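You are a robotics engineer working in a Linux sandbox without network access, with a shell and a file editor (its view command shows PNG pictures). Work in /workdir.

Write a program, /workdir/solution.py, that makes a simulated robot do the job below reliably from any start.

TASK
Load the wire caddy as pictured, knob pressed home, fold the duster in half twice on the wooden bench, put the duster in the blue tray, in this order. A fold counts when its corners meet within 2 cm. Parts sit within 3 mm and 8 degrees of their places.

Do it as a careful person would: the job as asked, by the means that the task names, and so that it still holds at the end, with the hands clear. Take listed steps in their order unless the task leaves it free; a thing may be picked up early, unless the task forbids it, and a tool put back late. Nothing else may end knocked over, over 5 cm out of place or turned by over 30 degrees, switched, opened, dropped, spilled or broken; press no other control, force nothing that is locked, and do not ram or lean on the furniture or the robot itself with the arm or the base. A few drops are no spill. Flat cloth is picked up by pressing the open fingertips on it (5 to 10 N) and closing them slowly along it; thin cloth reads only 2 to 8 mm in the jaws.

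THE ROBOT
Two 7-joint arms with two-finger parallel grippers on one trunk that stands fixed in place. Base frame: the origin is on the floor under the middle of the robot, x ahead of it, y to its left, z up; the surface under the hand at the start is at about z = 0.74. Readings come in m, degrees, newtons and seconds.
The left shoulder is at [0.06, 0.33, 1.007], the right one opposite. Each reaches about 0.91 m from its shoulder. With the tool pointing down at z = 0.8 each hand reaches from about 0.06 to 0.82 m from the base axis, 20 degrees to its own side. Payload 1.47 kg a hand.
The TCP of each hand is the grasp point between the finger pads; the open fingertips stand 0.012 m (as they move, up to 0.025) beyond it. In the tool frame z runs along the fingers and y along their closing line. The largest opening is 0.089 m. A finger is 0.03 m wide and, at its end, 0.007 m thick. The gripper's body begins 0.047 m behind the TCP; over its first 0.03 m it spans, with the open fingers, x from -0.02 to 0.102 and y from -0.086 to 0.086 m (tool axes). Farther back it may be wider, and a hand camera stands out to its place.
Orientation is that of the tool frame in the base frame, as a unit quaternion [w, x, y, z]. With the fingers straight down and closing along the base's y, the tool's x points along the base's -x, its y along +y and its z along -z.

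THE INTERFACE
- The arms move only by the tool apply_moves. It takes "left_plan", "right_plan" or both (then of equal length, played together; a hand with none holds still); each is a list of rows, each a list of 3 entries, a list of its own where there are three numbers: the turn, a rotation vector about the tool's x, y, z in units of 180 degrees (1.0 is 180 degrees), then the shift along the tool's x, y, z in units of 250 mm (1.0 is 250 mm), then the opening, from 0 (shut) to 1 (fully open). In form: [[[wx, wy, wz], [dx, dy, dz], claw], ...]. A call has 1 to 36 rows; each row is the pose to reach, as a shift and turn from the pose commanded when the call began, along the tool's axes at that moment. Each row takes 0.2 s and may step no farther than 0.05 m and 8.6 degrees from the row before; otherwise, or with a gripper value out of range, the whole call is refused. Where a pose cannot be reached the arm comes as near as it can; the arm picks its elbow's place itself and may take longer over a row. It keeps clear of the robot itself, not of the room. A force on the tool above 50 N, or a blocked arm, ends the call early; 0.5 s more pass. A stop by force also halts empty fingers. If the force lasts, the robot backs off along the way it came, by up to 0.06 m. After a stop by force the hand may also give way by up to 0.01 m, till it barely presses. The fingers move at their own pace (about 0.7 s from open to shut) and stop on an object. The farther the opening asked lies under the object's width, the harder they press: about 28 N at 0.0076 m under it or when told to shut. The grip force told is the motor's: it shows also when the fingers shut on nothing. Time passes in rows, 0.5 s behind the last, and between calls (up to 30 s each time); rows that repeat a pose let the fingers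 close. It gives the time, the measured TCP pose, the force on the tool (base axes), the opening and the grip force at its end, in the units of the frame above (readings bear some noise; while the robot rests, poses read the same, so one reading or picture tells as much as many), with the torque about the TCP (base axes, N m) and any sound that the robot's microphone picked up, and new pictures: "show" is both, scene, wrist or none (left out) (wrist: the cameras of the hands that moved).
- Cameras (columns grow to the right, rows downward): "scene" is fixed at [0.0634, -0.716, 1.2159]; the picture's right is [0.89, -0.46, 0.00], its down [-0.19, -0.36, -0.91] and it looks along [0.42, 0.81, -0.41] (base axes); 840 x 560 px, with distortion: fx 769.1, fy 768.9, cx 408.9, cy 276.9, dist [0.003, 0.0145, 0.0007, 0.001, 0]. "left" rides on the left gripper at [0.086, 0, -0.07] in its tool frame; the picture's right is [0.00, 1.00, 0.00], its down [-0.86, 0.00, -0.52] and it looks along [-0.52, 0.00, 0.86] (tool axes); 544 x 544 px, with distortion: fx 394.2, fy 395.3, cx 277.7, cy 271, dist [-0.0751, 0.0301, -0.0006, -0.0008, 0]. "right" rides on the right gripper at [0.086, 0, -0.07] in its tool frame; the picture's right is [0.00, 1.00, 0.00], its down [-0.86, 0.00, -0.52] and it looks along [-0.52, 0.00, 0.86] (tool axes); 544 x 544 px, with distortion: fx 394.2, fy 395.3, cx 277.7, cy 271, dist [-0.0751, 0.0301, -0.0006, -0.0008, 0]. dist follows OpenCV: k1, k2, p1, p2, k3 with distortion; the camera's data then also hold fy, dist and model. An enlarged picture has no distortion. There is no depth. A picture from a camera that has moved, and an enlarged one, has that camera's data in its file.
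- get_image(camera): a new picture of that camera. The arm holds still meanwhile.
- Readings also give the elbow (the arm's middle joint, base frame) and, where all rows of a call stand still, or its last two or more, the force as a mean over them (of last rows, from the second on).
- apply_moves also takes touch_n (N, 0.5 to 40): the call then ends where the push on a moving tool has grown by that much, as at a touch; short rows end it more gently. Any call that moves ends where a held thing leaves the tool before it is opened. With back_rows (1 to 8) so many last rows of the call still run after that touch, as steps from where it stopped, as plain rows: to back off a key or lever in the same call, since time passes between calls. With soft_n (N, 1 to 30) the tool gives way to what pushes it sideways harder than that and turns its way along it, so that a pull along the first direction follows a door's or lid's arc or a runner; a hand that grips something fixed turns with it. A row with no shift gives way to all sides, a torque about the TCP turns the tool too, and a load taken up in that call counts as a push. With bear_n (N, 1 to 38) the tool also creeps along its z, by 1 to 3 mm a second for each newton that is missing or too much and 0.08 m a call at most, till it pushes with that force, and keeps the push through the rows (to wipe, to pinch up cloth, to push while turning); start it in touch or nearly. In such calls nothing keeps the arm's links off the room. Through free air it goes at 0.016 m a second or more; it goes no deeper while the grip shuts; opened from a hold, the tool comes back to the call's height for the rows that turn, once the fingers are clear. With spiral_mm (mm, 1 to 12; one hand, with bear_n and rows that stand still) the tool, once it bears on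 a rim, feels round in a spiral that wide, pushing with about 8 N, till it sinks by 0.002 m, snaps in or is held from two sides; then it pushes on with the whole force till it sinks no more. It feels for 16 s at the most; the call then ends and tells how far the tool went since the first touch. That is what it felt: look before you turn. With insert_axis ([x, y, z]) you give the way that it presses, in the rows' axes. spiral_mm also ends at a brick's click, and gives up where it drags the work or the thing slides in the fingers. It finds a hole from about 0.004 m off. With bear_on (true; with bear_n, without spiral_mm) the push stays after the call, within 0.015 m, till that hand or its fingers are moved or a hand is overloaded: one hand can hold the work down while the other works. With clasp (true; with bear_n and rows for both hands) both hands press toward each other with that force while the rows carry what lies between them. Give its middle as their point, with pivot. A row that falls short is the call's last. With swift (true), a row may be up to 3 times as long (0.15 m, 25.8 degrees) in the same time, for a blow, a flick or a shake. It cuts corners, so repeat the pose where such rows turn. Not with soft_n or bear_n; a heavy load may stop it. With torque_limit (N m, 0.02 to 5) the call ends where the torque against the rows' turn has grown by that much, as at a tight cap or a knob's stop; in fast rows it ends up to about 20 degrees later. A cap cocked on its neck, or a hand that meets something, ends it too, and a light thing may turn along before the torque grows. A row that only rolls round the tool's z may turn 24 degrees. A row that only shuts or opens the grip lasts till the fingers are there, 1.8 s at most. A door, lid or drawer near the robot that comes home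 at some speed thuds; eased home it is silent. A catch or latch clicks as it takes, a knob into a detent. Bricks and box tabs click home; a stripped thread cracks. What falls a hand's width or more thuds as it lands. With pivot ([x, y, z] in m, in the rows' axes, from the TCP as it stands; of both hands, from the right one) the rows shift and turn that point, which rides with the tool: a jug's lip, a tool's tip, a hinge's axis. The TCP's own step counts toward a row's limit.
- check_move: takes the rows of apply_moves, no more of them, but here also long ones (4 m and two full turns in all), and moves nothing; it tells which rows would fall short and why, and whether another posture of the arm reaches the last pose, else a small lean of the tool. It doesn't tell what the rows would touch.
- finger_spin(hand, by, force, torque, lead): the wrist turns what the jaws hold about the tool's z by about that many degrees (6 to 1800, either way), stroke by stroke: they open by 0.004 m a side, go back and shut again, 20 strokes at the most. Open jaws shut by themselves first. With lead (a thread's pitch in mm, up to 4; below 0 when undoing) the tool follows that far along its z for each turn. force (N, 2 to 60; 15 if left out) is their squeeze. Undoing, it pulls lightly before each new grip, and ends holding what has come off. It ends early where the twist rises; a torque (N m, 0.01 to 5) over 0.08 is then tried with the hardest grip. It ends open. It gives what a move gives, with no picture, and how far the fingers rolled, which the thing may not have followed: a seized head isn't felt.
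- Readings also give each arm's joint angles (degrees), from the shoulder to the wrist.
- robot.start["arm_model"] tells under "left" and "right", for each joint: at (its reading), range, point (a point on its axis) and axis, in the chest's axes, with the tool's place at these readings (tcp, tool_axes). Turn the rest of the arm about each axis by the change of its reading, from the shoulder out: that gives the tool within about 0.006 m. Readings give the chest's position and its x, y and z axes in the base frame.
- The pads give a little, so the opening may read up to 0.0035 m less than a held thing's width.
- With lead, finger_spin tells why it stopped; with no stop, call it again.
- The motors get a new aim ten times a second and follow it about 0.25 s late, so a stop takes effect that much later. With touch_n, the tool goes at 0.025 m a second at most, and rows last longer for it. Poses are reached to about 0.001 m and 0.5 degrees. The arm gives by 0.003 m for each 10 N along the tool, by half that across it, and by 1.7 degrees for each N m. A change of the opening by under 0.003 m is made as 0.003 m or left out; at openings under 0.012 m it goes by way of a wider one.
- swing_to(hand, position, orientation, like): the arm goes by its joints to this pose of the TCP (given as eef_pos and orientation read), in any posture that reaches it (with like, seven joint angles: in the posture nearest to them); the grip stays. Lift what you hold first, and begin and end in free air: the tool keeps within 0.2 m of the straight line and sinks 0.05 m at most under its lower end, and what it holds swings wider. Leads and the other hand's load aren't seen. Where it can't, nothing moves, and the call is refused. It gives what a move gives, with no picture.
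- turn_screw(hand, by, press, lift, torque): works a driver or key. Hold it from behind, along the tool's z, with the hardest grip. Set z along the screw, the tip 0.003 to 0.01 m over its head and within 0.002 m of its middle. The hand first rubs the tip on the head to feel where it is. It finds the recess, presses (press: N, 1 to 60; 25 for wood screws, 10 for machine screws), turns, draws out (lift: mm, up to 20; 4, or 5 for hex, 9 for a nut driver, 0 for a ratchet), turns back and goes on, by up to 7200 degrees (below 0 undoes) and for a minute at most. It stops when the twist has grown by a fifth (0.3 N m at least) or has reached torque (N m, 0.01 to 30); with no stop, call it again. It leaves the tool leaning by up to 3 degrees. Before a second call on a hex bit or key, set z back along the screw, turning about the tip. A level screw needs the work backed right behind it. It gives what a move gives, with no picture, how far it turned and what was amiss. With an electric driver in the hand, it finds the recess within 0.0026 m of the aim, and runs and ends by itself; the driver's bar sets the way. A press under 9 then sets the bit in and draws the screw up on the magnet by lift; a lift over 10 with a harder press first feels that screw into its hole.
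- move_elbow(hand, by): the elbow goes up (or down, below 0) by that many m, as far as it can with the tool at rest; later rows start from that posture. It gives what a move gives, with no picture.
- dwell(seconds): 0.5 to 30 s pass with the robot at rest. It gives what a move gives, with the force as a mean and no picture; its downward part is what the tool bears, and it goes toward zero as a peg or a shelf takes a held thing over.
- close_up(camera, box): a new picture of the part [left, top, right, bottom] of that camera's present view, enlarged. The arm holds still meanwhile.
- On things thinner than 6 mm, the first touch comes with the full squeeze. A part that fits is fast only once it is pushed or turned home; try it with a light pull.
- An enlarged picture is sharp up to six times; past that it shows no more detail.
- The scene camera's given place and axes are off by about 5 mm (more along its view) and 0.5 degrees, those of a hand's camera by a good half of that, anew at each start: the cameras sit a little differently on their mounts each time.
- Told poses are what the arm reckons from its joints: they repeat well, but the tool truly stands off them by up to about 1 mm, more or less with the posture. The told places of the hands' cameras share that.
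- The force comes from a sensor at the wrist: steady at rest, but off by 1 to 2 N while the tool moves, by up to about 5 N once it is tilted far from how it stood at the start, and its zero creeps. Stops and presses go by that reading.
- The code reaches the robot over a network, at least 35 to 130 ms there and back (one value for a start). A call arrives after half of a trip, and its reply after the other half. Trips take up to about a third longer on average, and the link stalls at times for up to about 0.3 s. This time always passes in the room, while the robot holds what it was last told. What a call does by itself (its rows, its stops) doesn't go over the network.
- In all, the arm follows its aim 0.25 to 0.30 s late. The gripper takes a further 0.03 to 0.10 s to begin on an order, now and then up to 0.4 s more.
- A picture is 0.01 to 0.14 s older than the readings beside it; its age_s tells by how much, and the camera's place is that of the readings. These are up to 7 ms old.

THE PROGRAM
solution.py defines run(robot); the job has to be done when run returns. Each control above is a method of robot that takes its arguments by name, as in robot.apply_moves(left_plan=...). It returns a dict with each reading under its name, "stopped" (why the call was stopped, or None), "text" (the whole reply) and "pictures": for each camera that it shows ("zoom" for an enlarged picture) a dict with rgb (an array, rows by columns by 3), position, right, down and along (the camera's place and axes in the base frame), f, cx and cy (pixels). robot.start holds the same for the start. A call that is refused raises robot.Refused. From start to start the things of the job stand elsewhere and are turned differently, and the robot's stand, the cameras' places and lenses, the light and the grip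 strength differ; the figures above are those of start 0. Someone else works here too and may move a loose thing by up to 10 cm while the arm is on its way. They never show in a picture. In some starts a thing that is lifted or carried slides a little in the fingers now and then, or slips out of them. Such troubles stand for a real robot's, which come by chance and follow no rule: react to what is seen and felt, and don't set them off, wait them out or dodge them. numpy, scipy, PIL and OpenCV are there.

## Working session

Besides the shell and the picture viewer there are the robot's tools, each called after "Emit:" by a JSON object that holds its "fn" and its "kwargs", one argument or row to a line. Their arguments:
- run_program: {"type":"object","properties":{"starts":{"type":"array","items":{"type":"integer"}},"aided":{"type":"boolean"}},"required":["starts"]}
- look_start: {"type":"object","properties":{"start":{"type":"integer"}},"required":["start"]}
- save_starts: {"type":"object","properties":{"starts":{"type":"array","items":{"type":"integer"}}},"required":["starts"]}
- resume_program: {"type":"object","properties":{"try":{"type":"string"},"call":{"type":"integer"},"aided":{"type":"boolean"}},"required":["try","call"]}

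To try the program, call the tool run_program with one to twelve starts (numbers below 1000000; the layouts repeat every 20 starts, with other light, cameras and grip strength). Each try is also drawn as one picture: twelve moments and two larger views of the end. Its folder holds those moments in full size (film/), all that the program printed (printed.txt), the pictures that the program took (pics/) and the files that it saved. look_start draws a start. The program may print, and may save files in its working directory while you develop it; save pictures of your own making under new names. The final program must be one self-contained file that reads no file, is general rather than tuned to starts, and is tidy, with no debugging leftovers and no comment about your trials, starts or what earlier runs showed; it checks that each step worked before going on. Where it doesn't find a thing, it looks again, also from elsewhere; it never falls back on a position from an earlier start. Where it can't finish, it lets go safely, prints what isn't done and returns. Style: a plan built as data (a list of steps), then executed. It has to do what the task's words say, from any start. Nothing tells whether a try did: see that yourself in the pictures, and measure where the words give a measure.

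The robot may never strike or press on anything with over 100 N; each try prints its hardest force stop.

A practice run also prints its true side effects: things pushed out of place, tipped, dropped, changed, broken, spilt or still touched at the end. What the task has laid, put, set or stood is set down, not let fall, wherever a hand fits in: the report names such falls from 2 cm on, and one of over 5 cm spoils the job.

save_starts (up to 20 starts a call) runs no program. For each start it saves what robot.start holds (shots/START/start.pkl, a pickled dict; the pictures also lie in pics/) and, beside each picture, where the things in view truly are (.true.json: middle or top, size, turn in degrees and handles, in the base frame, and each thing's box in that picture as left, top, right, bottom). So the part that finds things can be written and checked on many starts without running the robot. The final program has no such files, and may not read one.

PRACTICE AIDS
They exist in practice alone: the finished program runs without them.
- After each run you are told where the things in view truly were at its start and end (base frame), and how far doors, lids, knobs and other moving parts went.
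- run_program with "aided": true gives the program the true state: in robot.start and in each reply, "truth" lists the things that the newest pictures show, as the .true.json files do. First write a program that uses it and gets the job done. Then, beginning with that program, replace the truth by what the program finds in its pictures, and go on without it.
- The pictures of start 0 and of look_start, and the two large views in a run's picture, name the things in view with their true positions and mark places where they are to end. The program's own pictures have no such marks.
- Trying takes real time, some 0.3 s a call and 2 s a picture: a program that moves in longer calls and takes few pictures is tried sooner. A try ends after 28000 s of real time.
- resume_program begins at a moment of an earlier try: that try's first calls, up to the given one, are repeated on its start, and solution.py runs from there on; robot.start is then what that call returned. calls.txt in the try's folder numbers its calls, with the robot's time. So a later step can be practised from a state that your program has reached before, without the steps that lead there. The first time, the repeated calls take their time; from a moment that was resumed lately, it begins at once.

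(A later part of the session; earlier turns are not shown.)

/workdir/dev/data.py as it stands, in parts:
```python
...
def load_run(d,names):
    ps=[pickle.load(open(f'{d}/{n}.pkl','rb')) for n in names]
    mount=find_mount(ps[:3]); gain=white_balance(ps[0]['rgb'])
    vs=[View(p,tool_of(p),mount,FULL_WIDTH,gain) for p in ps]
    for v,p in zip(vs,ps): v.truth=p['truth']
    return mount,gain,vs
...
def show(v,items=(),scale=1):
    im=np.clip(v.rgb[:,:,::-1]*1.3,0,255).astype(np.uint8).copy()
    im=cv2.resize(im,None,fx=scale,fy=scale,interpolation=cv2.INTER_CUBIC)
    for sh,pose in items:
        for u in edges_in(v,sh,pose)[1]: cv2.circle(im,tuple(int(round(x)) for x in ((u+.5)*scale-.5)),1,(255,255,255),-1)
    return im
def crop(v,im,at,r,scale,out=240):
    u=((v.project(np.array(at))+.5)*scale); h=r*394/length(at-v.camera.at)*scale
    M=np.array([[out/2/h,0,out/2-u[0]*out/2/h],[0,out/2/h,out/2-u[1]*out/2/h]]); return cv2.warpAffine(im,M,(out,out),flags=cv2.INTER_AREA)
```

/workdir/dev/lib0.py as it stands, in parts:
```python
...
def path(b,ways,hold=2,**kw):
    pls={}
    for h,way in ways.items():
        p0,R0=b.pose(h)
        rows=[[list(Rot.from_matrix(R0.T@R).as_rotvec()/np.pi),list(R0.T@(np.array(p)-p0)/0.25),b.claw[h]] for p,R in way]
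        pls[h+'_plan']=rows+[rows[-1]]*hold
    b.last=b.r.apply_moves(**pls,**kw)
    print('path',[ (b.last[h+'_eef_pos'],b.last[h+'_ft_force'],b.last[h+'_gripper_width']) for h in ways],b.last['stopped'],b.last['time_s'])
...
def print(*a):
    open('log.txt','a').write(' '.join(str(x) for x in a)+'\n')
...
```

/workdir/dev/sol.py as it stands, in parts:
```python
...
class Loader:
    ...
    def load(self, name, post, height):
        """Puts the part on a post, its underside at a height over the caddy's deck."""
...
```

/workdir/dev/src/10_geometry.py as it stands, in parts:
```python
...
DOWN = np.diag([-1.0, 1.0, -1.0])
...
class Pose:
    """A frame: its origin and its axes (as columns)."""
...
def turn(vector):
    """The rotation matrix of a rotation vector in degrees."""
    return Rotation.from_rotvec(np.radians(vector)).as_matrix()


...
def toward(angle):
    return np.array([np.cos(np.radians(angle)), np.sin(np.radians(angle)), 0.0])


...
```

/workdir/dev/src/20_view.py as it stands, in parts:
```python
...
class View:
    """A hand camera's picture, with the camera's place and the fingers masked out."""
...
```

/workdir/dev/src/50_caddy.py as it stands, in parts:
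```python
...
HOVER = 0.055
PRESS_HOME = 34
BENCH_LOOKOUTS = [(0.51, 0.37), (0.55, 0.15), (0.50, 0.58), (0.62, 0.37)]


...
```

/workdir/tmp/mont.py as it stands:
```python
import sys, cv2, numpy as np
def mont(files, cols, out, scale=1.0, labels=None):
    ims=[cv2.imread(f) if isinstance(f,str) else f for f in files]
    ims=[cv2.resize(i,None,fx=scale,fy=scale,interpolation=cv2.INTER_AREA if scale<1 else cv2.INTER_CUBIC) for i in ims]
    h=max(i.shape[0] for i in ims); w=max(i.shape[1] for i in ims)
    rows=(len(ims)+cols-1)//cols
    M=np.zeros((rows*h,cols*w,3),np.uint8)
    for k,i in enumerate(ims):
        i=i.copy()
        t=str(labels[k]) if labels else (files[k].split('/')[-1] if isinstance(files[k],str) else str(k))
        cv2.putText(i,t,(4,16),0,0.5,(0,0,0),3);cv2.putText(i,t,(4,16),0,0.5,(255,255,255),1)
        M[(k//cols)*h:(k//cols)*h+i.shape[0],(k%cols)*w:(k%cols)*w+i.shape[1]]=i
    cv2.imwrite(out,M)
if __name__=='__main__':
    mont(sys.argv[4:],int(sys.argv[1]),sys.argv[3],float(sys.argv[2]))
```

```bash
            axes = turn(Z * -wrap(2 * skew) / 2) @ axes
        return Pose(at - axes @ held.at, axes)

    def let_go(self, width):
        self.rig.fingers({LOADER: [min(FULL_WIDTH, width + extra) for extra in (-0.002, 0.002, 0.006, FINGER_ROOM)]})
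        hand = self.rig.pose(LOADER)
        clear = along_fingers(hand, -0.03)
        self.rig.move(LOADER, clear, clear.at_height(max(TRAVEL_Z, clear.at[2])), step=0.025)

    def set_down(self, name, held):
        """Stands the held part on a free piece of the board, as upright as the hand can."""
        part, rig, obstacles = PARTS[name], self.rig, self.obstacles(name)
        slant = np.degrees(np.arctan2(held.axes[0, 2], -held.axes[2, 2]))
        slant = np.clip(slant % 360 if abs(slant) > 100 else slant, -20, 60)
        choices = []
        for spot in (self.jig.board.out([x, y, 0]) for x in np.arange(-0.09, 0.091, 0.03)
                     for y in np.arange(-0.01, 0.111, 0.03)):
            for yaw in (-90, -270, -135, -225, -180) if abs(slant) > 20 else (-90,):
                axes = turn(Z * yaw) @ turn(Y * slant) @ DOWN
                points = held.out(part.cloud) @ axes.T
                hand = Pose(point(spot - axes @ held.at, BOARD_Z - points[:, 2].min()), axes)
                free = length(obstacles[:, None, :2] - (hand.at + points)[::5, :2]).min()
                room = self.clearance(hand.moved(Z * 0.006), part.width + FINGER_ROOM, obstacles)
                choices.append((min(free, 0.035) + 3 * min(room, 0.015) - 0.05 * length(spot - self.jig.board.at), hand))
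        choices = [hand for _, hand in sorted(choices, key=lambda choice: -choice[0])[:12]]
        hand = next((hand for hand in choices if rig.reaches(LOADER, *rig.way_over(LOADER, hand, TRAVEL_Z))), choices[0])
        rig.move(LOADER, *rig.way_over(LOADER, hand.moved(Z * 0.022), TRAVEL_Z))
        rig.move(LOADER, hand.moved(Z * -0.004), step=0.004, touch_n=3)
        if self.holds(name):
            self.places[name] = Pose(point(rig.pose(LOADER).out(held.at), BOARD_Z + part.height / 2))
        self.let_go(part.width)

    # ---- threading on

    def lower_onto(self, name, held, seat, post_top):
        """Slides the held part down its post. True if it has come to its seat, or for the knob onto the tip."""
        rig, part = self.rig, PARTS[name]
        goal = self.hand_for(name, held, seat, self.post_axes())
        rise = post_top + part.height / 2 - seat[2]
        rig.move(LOADER, goal.moved(Z * (rise + 0.006)), step=0.015)
        rest = rig.force(LOADER)
        for _ in range(5):
            if not self.holds(name):
                raise Setback(f"the {name} slipped out of the fingers")
            rig.move(LOADER, rig.pose(LOADER).at_height(goal.at[2] - 0.002), step=0.005, touch_n=7)
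            left = rig.pose(LOADER).at[2] - goal.at[2]
            if left < (rise - 0.002 if name == "knob" else 0.004):
                return True
            push = (rig.force(LOADER) - rest) * [1, 1, 0]
            if length(push) > 1.5 and left < rise - 0.001:
                rig.move(LOADER, rig.pose(LOADER).moved(push * 0.00015 + unit(push) * 0.0003))
            else:
                rig.fingers({LOADER: [rig.opening[LOADER]] * 2}, bear_n=9, spiral_mm=4)
        rig.move(LOADER, rig.pose(LOADER).at_height(goal.at[2] + rise + 0.015), step=0.01)
        return False

    def put_on(self, name, held, post, seat):
        """Carries the held part to its post and leaves it there. False if it had to be set down again."""
        part = PARTS[name]
        post_top = self.jig.on_post(post, POST_TOPS[post])[2]
        over = point(seat, self.jig.on_post(0, POST_TOPS[0])[2] + 0.022 + part.height / 2)
        self.rig.travel(LOADER, self.hand_for(name, held, over, self.post_axes()), TRAVEL_Z)
        for _ in range(3):
            held = self.measure_hold(name, held)
            if held.axes[2, 2] > -np.cos(np.radians(14)):
                break
            if self.lower_onto(name, held, seat, post_top):
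                self.let_go(part.width)
                return True
        self.set_down(name, held)
        return False

    def seen_at(self, name, seat):
        """The part's pose, if the hand's camera shows it at or just over its seat."""
        part = PARTS[name]
        self.rig.opening[LOADER] = FULL_WIDTH
        self.rig.travel(LOADER, Pose(point(seat, TRAVEL_Z), self.post_axes()), TRAVEL_Z)
        view = self.rig.look(LOADER)
        poses = [fit_shape([view], part.shape, Pose(seat + Z * rise, self.jig.caddy.axes), [0.001, 0.001, 0.002], [2, 2, 1])
                 for rise in (0, 0.003, 0.006, 0.009)]
        best = max(poses, key=lambda pose: rate(view, part.shape, pose))
        return best if part.shows(view, best) else None

    def load(self, name, post, height):
        """Puts the part on a post, its underside at a height over the caddy's deck."""
        seat = self.jig.on_post(post, CADDY_DECK + height + PARTS[name].height / 2)
        for _ in range(4):
            held = self.take(name)
            if held.axes[2, 2] > -0.8:
                self.set_down(name, held)
            elif self.put_on(name, held, post, seat):
                break
        pose = self.seen_at(name, seat)
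        if pose is None or length(pose.at - seat) > (0.012 if name == "knob" else 0.003):
            raise Setback(f"the {name} does not sit on its post")
        self.places[name] = pose
        self.loaded.add(name)

    def press_knob(self):
        """Presses the knob down onto the bar with the shut fingers."""
        rig = self.rig
        seat = self.jig.on_post(0, CADDY_DECK + 2 * REEL_HEIGHT + Bar.height + KNOB_HEIGHT / 2)
        home = Pose(seat + Z * (KNOB_HEIGHT / 2 + tip_reach(0)), self.post_axes())
        rig.opening[LOADER] = 0
        rig.travel(LOADER, home.moved(Z * 0.02), TRAVEL_Z + 0.01)
        rig.move(LOADER, home.moved(Z * -0.016), step=0.003, touch_n=PRESS_HOME)
        rig.move(LOADER, home.at_height(TRAVEL_Z + 0.01))
        pose = self.seen_at("knob", seat)
        if pose is None or length(pose.at - seat) > 0.002:
            raise Setback("the knob is not home")

    def recover(self):
        """After a setback: puts down what the hand still holds and lifts the hand clear."""
        rig = self.rig
        if rig.width(LOADER) > rig.opening[LOADER] + 0.004:
            rig.move(LOADER, *rig.way_over(LOADER, Pose(point(self.jig.board.at, 0.83), self.post_axes()), TRAVEL_Z))
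            rig.move(LOADER, rig.pose(LOADER).at_height(BOARD_Z + 0.024), step=0.005, touch_n=3)
        self.let_go(rig.width(LOADER))


EOF
cat > src/70_run.py <<'EOF'
# ---------------------------------------------------------------- the plan

Step = namedtuple("Step", "title worker action arguments attempts")
RED_END, MIDDLE, PLAIN_END = 1, 0, -1

PLAN = [
    Step("find the caddy", "loader", "find_jig", (), 2),
    Step("red reel at the red end", "loader", "load", ("red reel", RED_END, 0.0), 6),
    Step("black reel in the middle", "loader", "load", ("black reel", MIDDLE, 0.0), 6),
    Step("blue reel at the plain end", "loader", "load", ("blue reel", PLAIN_END, 0.0), 6),
    Step("yellow reel on the red one", "loader", "load", ("yellow reel", RED_END, REEL_HEIGHT), 6),
    Step("green reel on the black one", "loader", "load", ("green reel", MIDDLE, REEL_HEIGHT), 6),
    Step("orange reel on the blue one", "loader", "load", ("orange reel", PLAIN_END, REEL_HEIGHT), 6),
    Step("top bar over the posts", "loader", "load", ("top bar", MIDDLE, 2 * REEL_HEIGHT), 6),
    Step("knob on the middle post", "loader", "load", ("knob", MIDDLE, 2 * REEL_HEIGHT + Bar.height), 6),
    Step("knob pressed home", "loader", "press_knob", (), 3),
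]


def get_ready(rig):
    """Brings both arms into their usual postures, looking down, and calibrates their cameras."""
    for side, xy in (("right", (0.52, -0.33)), ("left", BENCH_LOOKOUTS[0])):
        rig.swing(side, camera_over(point(xy, BOARD_Z), 0.48, -90 if side == "left" else -180, 8))
        rig.calibrate(side)


def carry_out(step, worker, refusal):
    """Tries a step until it has worked. Gives None then, or else the last reason why it did not."""
    reason = None
    for _ in range(step.attempts):
        try:
            getattr(worker, step.action)(*step.arguments)
            return None
        except (Setback, refusal) as setback:
            reason = str(setback)
            worker.recover()
    return reason


def run(robot):
    rig = Rig(robot)
    get_ready(rig)
    workers = {"loader": Loader(rig)}
    for index, step in enumerate(PLAN):
        reason = carry_out(step, workers[step.worker], robot.Refused)
        if reason is not None:
            print(f"Stopped, because {reason}. Not done: " + "; ".join(rest.title for rest in PLAN[index:]) + ".")
            return
    print("The caddy is loaded, and the duster lies folded in the tray.")
EOF
cat > hook.py <<'EOF'


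# ======== DEV HOOK ========
import pickle as _pk, time as _tm, functools as _ft, traceback as _tb
_S = {'n': 0, 'rig': None, 'truth': None, 'views': [], 't0': _tm.time()}
def _log(*a):
    t = _S['rig'].state['time_s'] if _S['rig'] else 0
    open('log.txt', 'a').write('%6.1f ' % t + ' '.join(_fmt(x) for x in a) + '\n')
def _fmt(x):
    if isinstance(x, Pose):
        if x.axes[2, 2] < 0:
            y, l = yaw_and_lean(x.axes); return '<%.1f %.1f %.1f y%.0f l%.1f,%.1f>' % (*(x.at * 1000), y, l[0], l[1])
        l = lean_of(x.axes[:, 2]); return '(%.1f %.1f %.1f h%.1f l%.1f,%.1f)' % (*(x.at * 1000), heading(x.axes[:, 0]), l[0], l[1])
    if isinstance(x, View): return 'V%d' % x.n
    if isinstance(x, np.ndarray): return str(np.round(x, 4).tolist()) if x.size < 14 else 'arr%s' % (x.shape,)
    if isinstance(x, (float, np.floating)): return '%.4g' % x
    if isinstance(x, (list, tuple)): return '[' + ' '.join(_fmt(y) for y in x[:8]) + ']'
    if isinstance(x, (Jig, Loader, Rig)): return ''
    if isinstance(x, (Drum, Bar)): return x.colour
    return str(x)
def _wrap(cls, name, args=True):
    f = getattr(cls, name) if cls else globals()[name]
    @_ft.wraps(f)
    def g(*a, **k):
        try: r = f(*a, **k)
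        except Setback as e:
            if not getattr(e, 'seen', 0): _log('!!', name, 'SETBACK', e); e.seen = 1
            raise
        _log(name, *(a if args else a[1:2]), '->', r); return r
    setattr(cls, name, g) if cls else globals().__setitem__(name, g)
_init = Rig.__init__
def _i(self, robot): _init(self, robot); _S['rig'] = self
Rig.__init__ = _i
def _picture(self, side):
    r = self.robot.get_image(camera=side); _S['n'] += 1; _S['truth'] = r.get('truth'); _S['pic'] = r['pictures'][side]
    return r['pictures'][side]
Rig.picture = _picture
_look = Rig.look
def _l(self, side, holding=False):
    v = _look(self, side, holding); v.n = _S['n']; m = self.mounts[side]
    _S['views'].append(dict(n=v.n, side=side, pic={k: x for k, x in _S['pic'].items() if k != 'rgb'}, tool=(v.tool.at, v.tool.axes), mount=(m.at, m.axes),
        width=None if holding else self.width(side), gain=self.gains[side], truth=_S['truth'], t=self.state['time_s']))
    _pk.dump(_S['views'], open('views.pkl', 'wb'))
    d = [t for t in _S['truth'] or [] if t['name'] == 'duster']
    if d and _S.get('cloth'): _log('  V%d' % v.n, side, 'TRUE', [[round(c * 1000) for c in p] for p in d[0]['own_corners']].__repr__(), d[0]['lies_open'], d[0]['top_z'])
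    return v
Rig.look = _l
def _report(tag, self, sides, k):
    s = self.state
    _log('  ', tag, *[x for h in sides for x in (h[0], self.pose(h), 'F%s w%.1f' % (s[h + '_ft_force'], s[h + '_gripper_width'] * 1000))], k or '',
         (s['stopped'] or '')[:90], *[key[:40] + ':' + str(s[key])[:110] for key in s if 'reach' in key or 'sound' in key or 'spiral' in key or 'heard' in key])
_play = Rig.play
def _p(self, ways, step=ROW_STEP, **k):
    r = _play(self, ways, step, **k); _report('mv', self, ways, k)
    for h in ways:
        if r and not self.is_at(h, ways[h][-1], 0.003): _log('     OFF', h, ways[h][-1], self.state[h + '_joint angles'], self.state['text'][-200:] if 0 else '')
    return r
Rig.play = _p
_fing = Rig.fingers
def _f(self, o, **k):
    _fing(self, o, **k); _report('fg', self, o, k)
    if 'spiral_mm' in k: _log(self.state['text'][:400].replace('\n', ' | '))
Rig.fingers = _f
for _c, _n in ((Drum, 'find'), (Bar, 'find')):
    def _mk(f):
        def g(self, view, *a):
            r = f(self, view, *a); msg = ''
            if r is not None:
                T = [t for t in _S['truth'] or [] if t['name'] in ('wire reel', 'knob', 'top bar')]
                if T:
                    t = min(T, key=lambda t: length(r.at - t['centre'])); msg = 'err %s tilt %s' % (np.round((r.at - t['centre']) * 1000, 1), t['tilt'])
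                msg += ' r%.2f' % rate(view, self.shape, r)
            _log('find', self, view, r, msg); return r
        return g
    setattr(_c, _n, _mk(getattr(_c, _n)))
for _n in ('best_grip', 'measure_hold', 'seen_at', 'lower_onto', 'take', 'set_down', 'load', 'press_knob', 'find_jig', 'put_on'): _wrap(Loader, _n, False)
_wrap(None, 'find_caddy'); _wrap(None, 'find_mount', False); _wrap(Rig, 'reaches')
_mc = Loader.measure_caddy
def _m(self): _mc(self); _log('caddy', self.jig.caddy, [t['centre'] for t in _S['truth'] or [] if t['name'] == 'wire caddy'])
Loader.measure_caddy = _m
if 'Folder' in globals():
    for _n in DEV_FOLDER: _wrap(Folder, _n)
    for _n in DEV_FUNCS: _wrap(None, _n)
_co = carry_out
def carry_out(step, worker, refusal):
    _S['cloth'] = step.worker != 'loader'
    _log('=== STEP', step.title, 'real %.0f' % (_tm.time() - _S['t0']))
    r = _co(step, worker, refusal)
    if r: _log('!! FAILED', r)
    return r
_run = run
def run(robot):
    try: _run(robot)
    except Exception:
        _log('!! CRASH', _tb.format_exc()); raise
    _log('=== END real %.0f' % (_tm.time() - _S['t0']))
EOF
cat > build.py <<'EOF'
import glob,sys
src=''.join(open(f).read() for f in sorted(glob.glob('/workdir/dev/src/*.py'))).rstrip()+'\n'
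open('/workdir/dev/sol.py','w').write(src)
if __name__=='__main__' and len(sys.argv)>1 and sys.argv[1] in('dev','final'):
    extra=''.join('\n'+a+'\n' for a in sys.argv[2:])
    open('/workdir/solution.py','w').write(src+(open('/workdir/dev/hook.py').read()+extra if sys.argv[1]=='dev' else ''))
EOF
sed -i 's/board=find_board(v,np.array(\[0.5,0.35\])); caddy=find_caddy(v,board)/caddy=find_caddy(v,np.array([.5,.35])); jig=Jig(caddy); board=jig.board/; s/,round(rate(v,board_shape,board),2)//; s/0.28 if k==0 else 0.12,board)/0.36 if k==0 else 0.12,jig)/' t3.py && python3 t3.py | grep -E "black|knob|None|board|green" ; python3 build.py dev
```

```text
/dev/vda        252G  1.7G   80G   3% /
1 board [-2.2  0.2  3. ] 90.3 caddy [-2.2  0.8  0. ] 90.3 0.8 0.33
   black  23 0:[-3.3  0.   0.8] t22 r0.67 | 3:[-0.9 -0.   0.7] t22 r0.71 | 4:[-1.   0.3  0.8] t23 r0.71
   green  0 0:[-2.  -0.8 -0.3] t0 r0.83
   knob 90 0:[-2.8 -1.9  9.2] t1 r0.55 | 3:[-1.8 -1.2  0.1] t88 r0.57 | 4:[-1.1 -1.1  0. ] t88 r0.59
6 board [0.7 1.2 3. ] 90.0 caddy [0.7 1.3 0. ] 90.0 0.8 0.24
   black  0 0:[0.7 0.2 0.1] t1 r0.63 | 4:[0.4 0.5 1. ] t0 r0.69
   green  0 0:[ 0.6  0.5 -0.3] t0 r0.83
   knob 0 0:[ 5.6 -6.  -7.5] t26 r0.72 | 4:[0.1 0.7 0.9] t2 r0.60
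7 board [-1.4 -1.5  3.1] 90.2 caddy [-1.4 -1.1  0. ] 90.2 0.77 0.24
   black  22 0:[-1.7 -1.5  0.9] t22 r0.72 | 3:[-1.3  1.   1.2] t21 r0.78
   green  23 0:[-1.7 -2.6  0.8] t22 r0.83 | 4:[-0.2  0.4  1.8] t22 r0.84
   knob 90 0:[-1.3 -3.8 -1.7] t0 r0.56 | 4:[-0.5 -0.5  0. ] t89 r0.68
4 board [ 1.6 -1.5  3. ] 90.3 caddy [ 1.6 -1.1  0. ] 90.3 0.77 0.34
   black  0 0:[ 1.7 -2.9 -0.5] t1 r0.65
   green  0 0:[ 1.1 -2.6 -0.4] t1 r0.82
   knob 90 0:[ 1.  -6.   1.7] t32 r0.54
5 board [0.7 1.4 3. ] 89.9 caddy [0.7 1.2 0. ] 89.9 0.75 0.31
   black  0 0:[ 0.2  0.2 -0.4] t1 r0.66
   green  0 0:[ 0.1  0.1 -0.3] t0 r0.80
   knob 0 0:[ 0.3 -0.7  0.2] t1 r0.60
9 board [-0.4 -0.2  3. ] 90.1 caddy [-0.4  0.   0. ] 90.1 0.81 0.22
   black  0 0:[-0.8 -0.5 -0.2] t1 r0.64
   green  0 0:[-0.4 -0.5 -0.1] t0 r0.77
   knob 0 0:[-0.3 -0.1  0.2] t1 r0.85 | 3:[-0.  -0.3  2.3] t1 r0.78 | 4:[ 0.5 -0.   0.3] t2 r0.80
12 board [-0.6  0.8  3. ] 90.0 caddy [-0.6  0.8  0. ] 90.0 0.76 0.28
   black  0 0:[-1.2  0.2 -0.2] t1 r0.64
   green  0 0:[-1.4  0.4 -0.2] t0 r0.84
   knob 90 0:[-1.8  1.4  1.9] t24 r0.56
```

```bash
cd /workdir/dev && python3 - <<'EOF'
s=open('src/50_caddy.py').read()
s=s.replace("slant = np.clip(slant % 360 if abs(slant) > 100 else slant, -20, 60)","slant = STEEPEST if abs(slant) > 50 else max(slant, -20)")
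s=s.replace("PRESS_HOME = 34\n","PRESS_HOME = 34\nSTEEPEST = 65\n")
open('src/50_caddy.py','w').write(s)
EOF
python3 build.py dev; cat > lg.py <<'EOF'
import sys,glob,re
pat=sys.argv[2] if len(sys.argv)>2 else '.'
for d in sorted(glob.glob('/workdir/runs/'+sys.argv[1]+'*')):
    print('#####',d.split('/')[-1])
    try:
        for l in open(d+'/log.txt'):
            if re.search(pat,l): print(l.rstrip()[:230])
    except FileNotFoundError: print(open(d+'/printed.txt').read()[-1500:])
EOF
```

```text
(no output)
```

Emit:
{"fn": "run_program", "kwargs": {
  "starts": [20,21],
  "aided": true
}}

```text
start 20: the program ran to its end; ended at 204 s after 129 calls; force stops 0; side effects: none; picture: runs/011_start20/film.png
truly, at the start (base frame, m): wire reel middle [0.408, 0.529, 0.763], turned -90.0 degrees; wire reel middle [0.424, 0.344, 0.763], turned -171.0 degrees; wire reel middle [0.281, 0.517, 0.76], turned -162.0 degrees; wire reel middle [0.398, 0.469, 0.763], turned -7.0 degrees; wire reel middle [0.321, 0.338, 0.763], turned 103.0 degrees; wire reel middle [0.328, 0.445, 0.763], turned -90.0 degrees; top bar middle [0.469, 0.467, 0.758], turned -90.0 degrees; knob middle [0.355, 0.397, 0.759], turned -98.0 degrees; duster middle [0.46, 0.151, 0.758], its own corners [[0.4, 0.165, 0.743], [0.442, 0.083, 0.743], [0.553, 0.069, 0.743], [0.481, 0.3, 0.746]], 44% lying open; wooden bench top [0.645, 0.165, 0.74], turned -90.0 degrees; blue tray top [0.39, -0.197, 0.744], turned -88.0 degrees; wire caddy board middle [0.44, 0.445, 0.748], turned -90.0 degrees; blue tray middle [0.39, -0.197, 0.752], turned -88.0 degrees; wire caddy middle [0.545, 0.445, 0.793], turned -90.0 degrees; wire caddy leaflet middle [0.726, 0.152, 0.873], turned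 -89.0 degrees; red plug middle [0.519, 0.626, 0.746], turned -1.0 degrees
truly, at the end (base frame, m): wire reel middle [0.545, 0.511, 0.775], turned -90.0 degrees; wire reel middle [0.545, 0.445, 0.775], turned -170.0 degrees; wire reel middle [0.546, 0.38, 0.775], turned -89.0 degrees; wire reel middle [0.545, 0.512, 0.799], turned -7.0 degrees; wire reel middle [0.546, 0.445, 0.799], turned 102.0 degrees; wire reel middle [0.545, 0.38, 0.799], turned -90.0 degrees; top bar middle [0.545, 0.445, 0.818], turned -90.0 degrees; knob middle [0.546, 0.445, 0.834], turned -98.0 degrees; duster middle [0.46, 0.151, 0.758], its own corners [[0.4, 0.165, 0.743], [0.442, 0.083, 0.743], [0.553, 0.069, 0.743], [0.481, 0.3, 0.746]], 44% lying open; wooden bench top [0.645, 0.165, 0.74], turned -90.0 degrees; blue tray top [0.39, -0.197, 0.744], turned -88.0 degrees; wire caddy middle [0.546, 0.445, 0.793], turned -90.0 degrees; wire caddy board middle [0.44, 0.445, 0.748], turned -90.0 degrees; red plug middle [0.519, 0.626, 0.746], turned -1.0 degrees; blue plug middle [0.669, 0.626, 0.746], turned -1.0 degrees; blue plug middle [0.711, 0.626, 0.746], turned -179.0 degrees
The caddy is loaded, and the duster lies folded in the tray.

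start 21: the program ran to its end; ended at 93 s after 62 calls; force stops 0; side effects: none; picture: runs/011_start21/film.png
truly, at the start (base frame, m): wire reel middle [0.408, 0.429, 0.763], turned -90.0 degrees; wire reel middle [0.449, 0.491, 0.759], turned -2.0 degrees; wire reel middle [0.279, 0.463, 0.759], turned -16.0 degrees; wire reel middle [0.408, 0.345, 0.763], turned -90.0 degrees; wire reel middle [0.373, 0.247, 0.763], turned 178.0 degrees; wire reel middle [0.299, 0.364, 0.763], turned 95.0 degrees; top bar middle [0.469, 0.367, 0.758], turned -90.0 degrees; knob middle [0.365, 0.489, 0.75], turned 2.0 degrees; duster middle [0.46, 0.051, 0.758], its own corners [[0.4, 0.065, 0.743], [0.442, -0.017, 0.743], [0.553, -0.031, 0.743], [0.481, 0.2, 0.746]], 44% lying open; wooden bench top [0.645, 0.065, 0.74], turned -90.0 degrees; blue tray top [0.398, -0.299, 0.744], turned -88.0 degrees; red plug middle [0.519, 0.526, 0.746], turned -1.0 degrees; wire caddy board middle [0.44, 0.345, 0.748], turned -90.0 degrees; red plug middle [0.561, 0.526, 0.746], turned -179.0 degrees; red lead middle [0.54, 0.608, 0.743]; wire caddy middle [0.545, 0.345, 0.793], turned -90.0 degrees
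truly, at the end (base frame, m): wire reel middle [0.544, 0.411, 0.775], turned -90.0 degrees; wire reel middle [0.544, 0.345, 0.775], turned -2.0 degrees; wire reel middle [0.279, 0.463, 0.759], turned -16.0 degrees; wire reel middle [0.408, 0.345, 0.763], turned -90.0 degrees; wire reel middle [0.373, 0.247, 0.763], turned 178.0 degrees; wire reel middle [0.299, 0.364, 0.763], turned 95.0 degrees; top bar middle [0.469, 0.367, 0.758], turned -90.0 degrees; knob middle [0.365, 0.489, 0.75], turned 2.0 degrees; duster middle [0.46, 0.051, 0.758], its own corners [[0.4, 0.065, 0.743], [0.442, -0.017, 0.743], [0.553, -0.031, 0.743], [0.481, 0.2, 0.746]], 44% lying open; wooden bench top [0.645, 0.065, 0.74], turned -90.0 degrees; blue tray top [0.398, -0.299, 0.744], turned -88.0 degrees; wire caddy board middle [0.44, 0.345, 0.748], turned -90.0 degrees; red plug middle [0.519, 0.526, 0.746], turned -1.0 degrees; wire caddy middle [0.545, 0.345, 0.793], turned -90.0 degrees; red plug middle [0.561, 0.526, 0.746], turned -179.0 degrees; red lead middle [0.54, 0.608, 0.743]
Stopped, because the left hand does not reach [0.25 0.46 0.82]. Not done: blue reel at the plain end; yellow reel on the red one; green reel on the black one; orange reel on the blue one; top bar over the posts; knob on the middle post; knob pressed home.
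```

```bash
cd /workdir/dev; ls ../runs | tail -2; python3 lg.py '011_start20' | head -60
```

```text
011_start20
011_start21
##### 011_start20
   3.7 find_mount -> (88.9 -3.1 -74.5 h90.1 l-0.0,-31.1)
   6.2 find_mount -> (84.9 -1.8 -68.2 h89.9 l0.0,-31.2)
   6.2 === STEP find the caddy real 9
   7.4    mv l <509.1 384.5 1127.4 y-90 l23.1,-0.4> F[0.0, 0.1, 0.1] w88.9
   7.4 find_caddy V3 [0.51 0.37] -> (544.2 445.2 751.0 h89.8 l-0.0,0.0)
   9.2    mv l <418.5 451.4 1066.9 y-90 l23.3,0.2> F[0.2, 0.0, -0.1] w88.9
   9.2 find red V4 (407.4 528.9 762.7 h0.1 l0.5,0.2) err [-0.6 -0.1 -0.3] tilt 0 r0.89
   9.2 find black V4 (423.2 343.1 762.6 h0.1 l-1.9,0.2) err [-0.8 -0.9 -0.4] tilt 0 r0.61
   9.2 find blue V4 (280.0 517.0 759.6 h3.9 l0.6,-23.7) err [-1.  -0.  -0.4] tilt 25 r0.74
   9.2 find yellow V4 (397.3 468.7 762.8 h0.0 l-1.3,0.6) err [-0.7 -0.3 -0.2] tilt 0 r0.92
   9.2 find green V4 (320.0 337.6 762.6 h0.1 l-0.7,0.3) err [-1.  -0.4 -0.4] tilt 0 r0.81
   9.2 find orange V4 (327.0 444.7 762.8 h0.0 l-1.0,1.2) err [-1.  -0.3 -0.2] tilt 0 r0.89
   9.2 find white V4 (468.4 466.7 757.1 h89.9 l0.1,0.2) err [-0.6 -0.3 -0.9] tilt 0 r0.93
   9.2 find purple V4 (354.6 395.1 762.8 h-7.9 l-18.1,3.1) err [-0.4 -1.9  3.8] tilt 0 r0.80
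  14.2    mv l <545.3 446.0 872.4 y-90 l0.0,0.2> F[-0.3, 0.1, 0.3] w88.9
  14.2 caddy (545.0 444.3 749.7 h89.9 l-0.1,0.0) [[0.545 0.445 0.793]]
  14.2 find_jig -> None
  14.2 === STEP red reel at the red end real 25
  14.2 best_grip red reel -> <407.4 528.9 778.0 y-90 l0.0,0.0>
  16.4    mv l <406.6 528.8 833.3 y-90 l0.0,-0.2> F[0.2, 0.1, 0.3] w88.9
  16.4 find red V6 (407.6 529.1 763.7 h-0.1 l-0.5,0.1) err [-0.4  0.1  0.7] tilt 0 r0.88
  16.4 best_grip red reel -> <407.6 529.1 779.0 y-90 l0.0,0.0>
  18.3    mv l <408.7 528.6 810.5 y-90 l0.0,0.0> F[0.0, -0.1, 0.3] w58.1
  20.3    mv l <407.6 528.9 778.5 y-90 l0.0,0.0> F[0.2, 0.1, 0.1] w58.1 {'touch_n': 5}
  22.2    fg l <407.6 528.9 778.6 y-90 l0.0,0.0> F[0.0, 0.2, 0.0] w41.7
  24.0    mv l <406.9 529.5 890.1 y-90 l0.0,0.0> F[0.3, 0.4, -0.6] w41.7
  24.0 take red reel -> <0.2 0.0 14.9 y-90 l0.1,-0.5>
  25.7    mv l <545.4 509.9 884.1 y-90 l0.3,0.0> F[0.0, -0.3, -0.1] w41.7
  25.7 measure_hold red reel -> <-0.1 0.0 15.5 y-90 l0.1,-0.6>
  28.9    mv l <544.9 510.5 858.7 y-90 l0.9,-0.2> F[0.0, 0.2, -0.2] w41.7
  32.7    mv l <544.8 510.0 790.9 y-90 l0.9,-0.2> F[0.0, 0.1, 1.2] w41.7 {'touch_n': 7} stopped in row 15 (left hand): the force on the tool changed by as much as was asked; the
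  32.7 lower_onto red reel -> True
  34.3    fg l <544.6 509.9 790.8 y-90 l0.9,-0.2> F[0.2, -0.1, 0.2] w58.1
  35.9    mv l <544.0 510.1 889.6 y-90 l0.9,-0.2> F[0.1, 0.0, -0.2] w58.1
  35.9 put_on red reel -> True
  36.7    mv l <545.3 510.0 890.9 y-90 l-0.2,-0.0> F[-0.1, -0.1, 0.1] w88.9
  36.7 seen_at red reel -> (544.8 510.2 774.9 h89.9 l-1.0,-0.1)
  36.7 load red reel -> None
  36.7 === STEP black reel in the middle real 74
  36.7 best_grip black reel -> <423.2 343.1 777.8 y-90 l0.0,0.0>
  39.0    mv l <423.5 343.2 832.4 y-90 l-0.1,0.1> F[0.0, 0.0, 0.2] w88.9
  39.0 find black V9 (423.6 343.8 763.0 h-0.0 l-0.4,0.0) err [-0.4 -0.2  0. ] tilt 0 r0.73
  39.0 best_grip black reel -> <423.6 343.8 778.3 y-90 l0.0,0.0>
  40.8    mv l <423.4 343.9 809.7 y-90 l-0.1,0.1> F[0.1, 0.0, 0.4] w58.1
  42.8    mv l <424.4 343.9 778.9 y-90 l-0.1,-0.1> F[0.1, 0.1, 0.3] w58.1 {'touch_n': 5}
  44.7    fg l <424.5 344.0 779.2 y-90 l0.2,-0.2> F[-0.1, 0.1, 0.5] w43.3
  46.5    mv l <423.5 343.7 889.6 y-90 l0.2,-0.1> F[-0.3, 0.0, -0.2] w43.3
  46.5 take black reel -> <-0.2 -0.0 16.2 y-90 l0.2,-0.6>
  48.1    mv l <545.8 445.1 885.0 y-90 l0.4,-0.6> F[0.0, -0.2, -0.1] w43.3
  48.1 measure_hold black reel -> <-0.1 0.0 16.0 y-90 l0.3,-0.8>
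  51.5    mv l <544.7 444.1 869.3 y-90 l1.0,-0.2> F[0.2, -0.1, -0.1] w43.3
  55.7    mv l <544.7 444.1 791.0 y-90 l1.1,-0.1> F[0.2, 0.0, 0.5] w43.3 {'touch_n': 7} stopped in row 17 (left hand): the force on the tool changed by as much as was asked; the
  55.7 lower_onto black reel -> True
  57.9    fg l <544.6 444.1 790.9 y-90 l1.1,-0.1> F[0.1, -0.2, 0.1] w58.1
  59.6    mv l <543.7 443.4 890.1 y-90 l1.0,-0.2> F[-0.1, 0.0, -0.1] w58.1
  59.6 put_on black reel -> True
  61.0    mv l <545.4 444.2 890.0 y-90 l0.0,0.2> F[-0.1, -0.1, 0.1] w88.9
  61.0 seen_at black reel -> (544.4 444.5 774.7 h89.9 l-1.8,0.0)
  61.0 load black reel -> None
```

```bash
cd /workdir/dev && python3 lg.py '011_start20' | sed -n '/STEP top bar/,$p' | cut -c1-200; python3 lg.py '011_start21' | sed -n '/STEP blue/,$p' | head -12; python3 lg.py 011 'measure_hold|seen_at|caddy \('; cat > vw.py <<'EOF'
from data import *
import os
def views(d):
    d=glob.glob('/workdir/runs/'+d)[0]
    M=pickle.load(open(d+'/views.pkl','rb'))
    fs=sorted((f for f in glob.glob(d+'/pics/*.png') if not os.path.basename(f).startswith('000')),key=lambda f:int(os.path.basename(f).split('_')[0]))
    off=len(fs)-M[-1]['n']
    class L(dict):
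        def __missing__(s,n):
            m=[m for m in M if m['n']==n][0]
            v=View(dict(m['pic'],rgb=cv2.imread(fs[n-1+off])[:,:,::-1]),Pose(*m['tool']),Pose(*m['mount']),m['width'],m['gain']); v.truth=m['truth']; v.n=n; v.meta=m; s[n]=v; return v
    l=L(); l.ns=[m['n'] for m in M]; return l
if __name__=='__main__':
    V=views(sys.argv[1]); ns=[int(x) for x in sys.argv[3:]] or V.ns; sc=float(sys.argv[2])
    mont([show(V[n]) for n in ns],int(1800/(544*sc)),'/workdir/tmp/a.png',sc,ns)
EOF
python3 vw.py 011_start20 0.65 5 7 8 10 13 22 24 25 26 27 28 29 30
```

```text
 153.9 === STEP top bar over the posts real 310
 153.9 best_grip top bar -> <468.4 466.7 778.6 y-90 l0.0,0.0>
 155.8    mv l <468.5 466.9 834.0 y-90 l0.2,-0.0> F[0.4, 0.2, 0.4] w88.9
 155.8 find white V24 (469.1 467.2 758.6 h89.9 l0.1,0.0) err [0.1 0.2 0.6] tilt 0 r0.94
 155.8 best_grip top bar -> <469.1 467.2 780.1 y-90 l0.0,0.0>
 157.3    mv l <468.6 466.9 801.2 y-90 l-0.2,0.3> F[0.1, 0.4, 0.3] w35.5
 158.9    mv l <469.9 466.5 780.5 y-90 l0.2,-0.3> F[0.0, 0.0, 0.6] w35.5 {'touch_n': 5}
 161.1    fg l <469.9 466.6 780.6 y-90 l0.2,-0.4> F[0.1, 0.2, 0.5] w21.8
 162.9    mv l <469.8 467.5 890.3 y-90 l0.2,-0.4> F[0.1, -0.2, 0.0] w21.8
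 162.9 take top bar -> <0.5 -0.0 22.0 y-180 l0.5,-0.1>
 164.1    mv l <545.1 444.1 885.4 y-90 l0.2,-0.4> F[0.3, 0.3, 0.1] w21.8
 164.1 measure_hold top bar -> <0.3 -0.0 22.4 y-180 l0.5,-0.3>
 168.6    mv l <544.2 444.0 870.2 y-90 l0.2,-0.4> F[0.2, 0.3, 0.5] w21.8
 171.0    mv l <544.9 444.0 840.5 y-90 l0.2,-0.4> F[0.0, 0.0, 1.3] w21.8 {'touch_n': 7} stopped in row 7 (left hand): the force on the tool changed by as much as was asked; the c
 171.0 lower_onto top bar -> True
 172.4    fg l <544.8 444.0 840.3 y-90 l0.2,-0.3> F[0.1, 0.0, 0.7] w35.5
 173.6    mv l <543.7 443.6 889.9 y-90 l0.2,-0.4> F[0.3, 0.1, -0.1] w35.5
 173.6 put_on top bar -> True
 174.4    mv l <545.4 444.4 890.5 y-90 l-0.1,-0.4> F[0.1, 0.2, 0.4] w88.9
 174.4 seen_at top bar -> (544.9 444.5 818.4 h90.2 l0.1,-0.1)
 174.4 load top bar -> None
 174.4 === STEP knob on the middle post real 366
 174.4 best_grip knob -> <355.7 401.4 781.8 y-90 l-18.1,3.1>
 176.7    mv l <358.1 419.0 835.0 y-90 l-18.3,3.5> F[0.0, 0.3, 0.7] w88.9
 176.7 find purple V27 (355.0 395.9 759.0 h-2.2 l3.6,0.8) err [ 0.  -1.1  0. ] tilt 0 r0.71
 176.7 best_grip knob -> <355.0 395.9 779.0 y-90 l0.0,0.0>
 178.3    mv l <355.3 396.0 833.8 y-90 l0.0,-0.2> F[0.0, 0.2, 0.3] w88.9
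 178.3 find purple V28 (354.6 396.5 758.2 h-4.2 l3.6,1.1) err [-0.4 -0.5 -0.8] tilt 0 r0.68
 178.3 best_grip knob -> <354.6 396.5 778.2 y-90 l0.0,0.0>
 180.0    mv l <354.6 396.6 803.0 y-90 l0.0,0.3> F[0.3, 0.4, 0.8] w33.5
 181.6    mv l <354.4 396.8 777.8 y-90 l-0.2,-0.1> F[0.2, 0.2, 0.4] w33.5 {'touch_n': 5}
 183.8    fg l <354.3 396.7 777.9 y-90 l-0.2,-0.1> F[0.0, 0.0, 0.4] w19.5
 185.7    mv l <353.9 396.2 890.0 y-90 l-0.2,0.0> F[0.0, 0.1, -0.1] w19.5
 185.7 take knob -> <-0.1 0.0 19.7 y-86 l1.2,3.8>
 187.5    mv l <545.7 446.0 886.2 y-90 l-3.6,-1.6> F[0.1, 0.3, 0.6] w19.5
 187.5 measure_hold knob -> <-1.4 0.1 19.8 y-86 l0.5,5.5>
 191.2    mv l <544.2 447.7 868.7 y-90 l-5.5,-0.5> F[0.1, 0.0, 0.6] w19.5
 193.0    mv l <544.7 447.3 854.1 y-90 l-5.4,-0.7> F[0.2, -0.4, 2.8] w19.5 {'touch_n': 7} stopped in row 4 (left hand): the force on the tool changed by as much as was asked; the c
 193.0 lower_onto knob -> True
 194.6    fg l <544.3 447.4 853.4 y-90 l-5.8,-0.2> F[0.1, 0.1, 0.5] w34.3
 195.8    mv l <543.7 451.2 890.3 y-90 l-5.8,-0.2> F[0.2, 0.1, 0.4] w34.3
 195.8 put_on knob -> True
 197.2    mv l <545.6 444.0 889.9 y-90 l0.2,-0.1> F[-0.1, 0.2, 0.6] w88.9
 197.2 seen_at knob -> (544.2 444.4 834.3 h89.9 l5.4,0.2)
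 197.2 load knob -> None
 197.2 === STEP knob pressed home real 421
 198.7    mv l <544.8 444.6 885.1 y-90 l0.2,-0.1> F[0.5, 0.1, 0.9] w0.0
 201.9    mv l <546.8 444.6 866.2 y-90 l-0.1,-0.6> F[-10.4, -2.4, 30.9] w0.0 {'touch_n': 34}  heard:snap
 201.9      OFF left <545.0 444.4 848.9 y-90 l0.0,0.0> [-15.8 12.6 2.6 119.1 -0.4 47.8 76.7]
 202.7    mv l <543.2 444.2 880.6 y-90 l-0.2,0.6> F[0.0, -0.1, -0.2] w0.0
 202.7      OFF left <545.0 444.4 900.0 y-90 l0.0,0.0> [-15.6 11.2 2.4 117.9 -0.6 51.5 77.4]
 203.8    mv l <545.4 443.6 891.5 y-90 l0.1,0.1> F[0.1, 0.0, 0.4] w88.9
 203.8 seen_at knob -> (545.6 444.7 833.7 h90.0 l4.9,-0.1)
 203.8 press_knob -> None
 203.8 === END real 441
  60.2 === STEP blue reel at the plain end real 117
  60.2 best_grip blue reel -> <272.7 462.0 773.9 y-165 l1.3,-21.6>
  64.0    mv l <253.6 461.4 841.9 y-165 l1.2,-21.6> F[-0.4, 0.7, 0.8] w88.7   left hand out of reach, approached as fa:row 12 (row 12: joint 2, 4 at its end (1 is at the shoulder); short by 0.017 m and 0.0 degrees)
  64.0      OFF left <252.4 460.8 825.0 y-165 l1.3,-21.6> [-3.5 -115.3 -82.4 181.2 -82.2 93.5 12.5]
  64.8    mv l <253.6 463.0 833.6 y-165 l0.9,-21.0> F[-0.3, 0.5, 0.4] w88.7   left hand out of reach, approached as fa:row 1 (row 1: joint 2, 4 at its end (1 is at the shoulder); short by 0.01 m and 0.0 degrees)
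  64.8      OFF left <252.4 460.8 825.0 y-165 l1.3,-21.6> [-3.9 -115.6 -86.1 181.1 -85.5 94.4 12.2]
  64.8 !! take SETBACK the left hand does not reach [0.25 0.46 0.82]
  66.2    fg l <253.6 462.9 833.7 y-165 l0.9,-21.0> F[-0.2, 0.5, 0.6] w88.7
  67.6    mv l <242.3 462.6 890.5 y-165 l1.0,-21.0> F[-0.5, 0.2, 0.0] w88.7
  67.6 best_grip blue reel -> <272.7 462.0 773.9 y-165 l1.3,-21.6>
  69.2    mv l <253.0 462.1 842.7 y-165 l1.1,-21.7> F[-0.6, 0.7, 0.5] w88.7   left hand out of reach, approached as fa:row 3 (row 3: joint 2, 4 at its end (1 is at the shoulder); short by 0.018 m and 0.0 degrees)
  69.2      OFF left <252.4 460.8 825.0 y-165 l1.3,-21.6> [-3.8 -115.7 -82.7 181.1 -82.3 93.7 12.3]
##### 011_start20
  14.2 caddy (545.0 444.3 749.7 h89.9 l-0.1,0.0) [[0.545 0.445 0.793]]
  25.7 measure_hold red reel -> <-0.1 0.0 15.5 y-90 l0.1,-0.6>
  36.7 seen_at red reel -> (544.8 510.2 774.9 h89.9 l-1.0,-0.1)
  48.1 measure_hold black reel -> <-0.1 0.0 16.0 y-90 l0.3,-0.8>
  61.0 seen_at black reel -> (544.4 444.5 774.7 h89.9 l-1.8,0.0)
  75.4 measure_hold blue reel -> <0.0 -0.0 15.9 y-165 l0.1,-1.2>
  86.4 seen_at blue reel -> (544.9 379.5 775.2 h89.9 l-1.3,0.1)
  97.6 measure_hold yellow reel -> <-0.1 -0.0 15.8 y-90 l-0.1,-0.8>
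 108.3 seen_at yellow reel -> (544.6 511.8 800.0 h89.9 l-0.3,-0.1)
 121.1 measure_hold green reel -> <0.1 -0.0 14.5 y-90 l-0.0,-0.2>
 130.8 seen_at green reel -> (545.1 444.8 800.2 h89.9 l-0.5,0.6)
 142.8 measure_hold orange reel -> <-0.8 0.0 19.8 y-90 l0.1,-1.6>
 153.9 seen_at orange reel -> (544.5 379.4 799.1 h89.9 l-1.4,-0.5)
 164.1 measure_hold top bar -> <0.3 -0.0 22.4 y-180 l0.5,-0.3>
 174.4 seen_at top bar -> (544.9 444.5 818.4 h90.2 l0.1,-0.1)
 187.5 measure_hold knob -> <-1.4 0.1 19.8 y-86 l0.5,5.5>
 197.2 seen_at knob -> (544.2 444.4 834.3 h89.9 l5.4,0.2)
 203.8 seen_at knob -> (545.6 444.7 833.7 h90.0 l4.9,-0.1)
##### 011_start21
  13.8 caddy (544.6 345.4 750.5 h90.1 l-0.1,0.0) [[0.545 0.345 0.793]]
  25.1 measure_hold red reel -> <0.1 -0.0 15.7 y-90 l0.2,-0.6>
  36.8 seen_at red reel -> (543.8 411.5 775.2 h90.1 l-1.0,-0.0)
  48.4 measure_hold black reel -> <-0.9 -0.0 15.8 y-94 l0.4,0.2>
  60.2 seen_at black reel -> (543.7 344.8 775.1 h90.1 l-1.4,-0.2)
```

View /workdir/tmp/a.png

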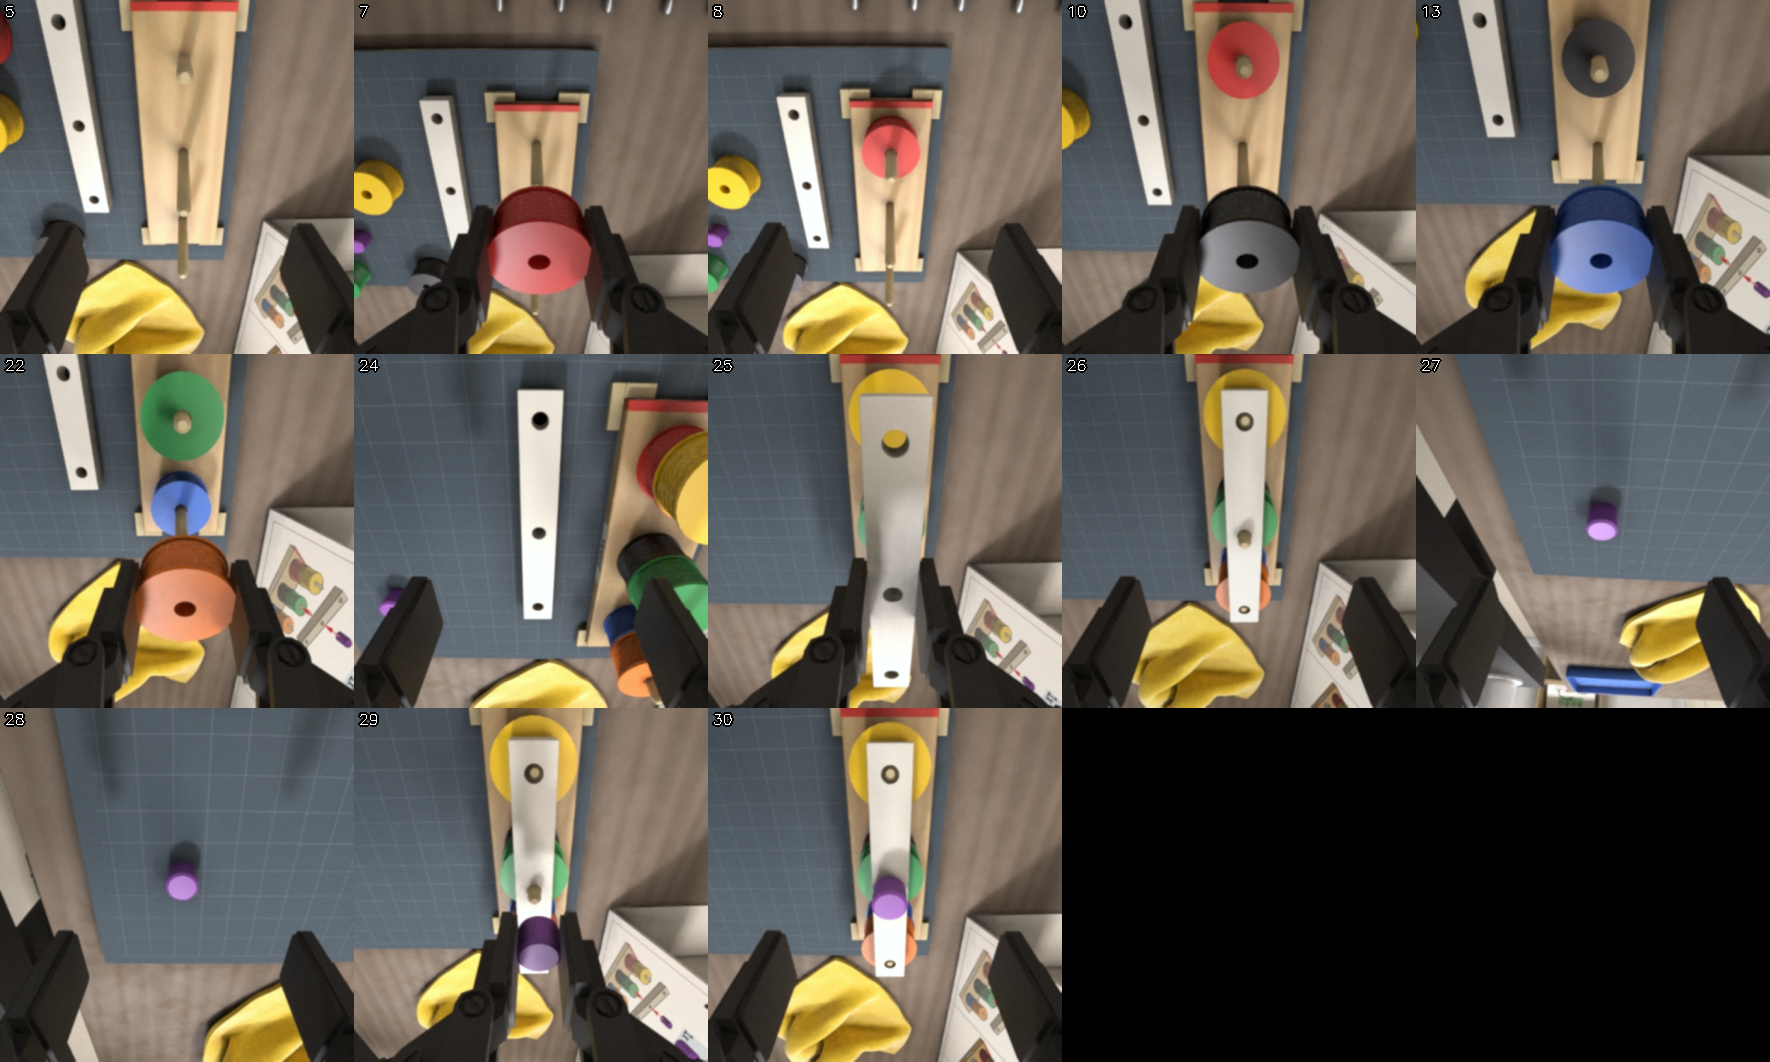

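```bash
cd /workdir/dev && cat > t5.py <<'EOF'
from vw import *
V=views('011_start20'); ims=[]
_,_,v7=load_run('/workdir/runs/005_start7',['survey','cad90','cad20','part1'])
_,_,v1=load_run('/workdir/runs/005_start1',['survey','cad90','cad20','part1'])
L=[(V[28],Pose([.3546,.3966,.7595])),(V[29],V[29].tool*Pose([0,0,0.0192],DOWN)),(V[30],Pose([.5450,.4446,.8335])),(v7[3],Pose([.5285,.2865,.75],turn(toward(-10)*90))),(v1[3],Pose([.364,.488,.75],turn(toward(182)*90)))]
for v,p in L:
    ims.append(crop(v,show(v,[],6),p.at,0.017,6,360))
for v,p in L:
    ims.append(crop(v,show(v,[(knob_shape,p)],6),p.at,0.017,6,360))
mont(ims,5,'/workdir/tmp/a.png')
EOF
python3 t5.py
```

```text
(no output)
```

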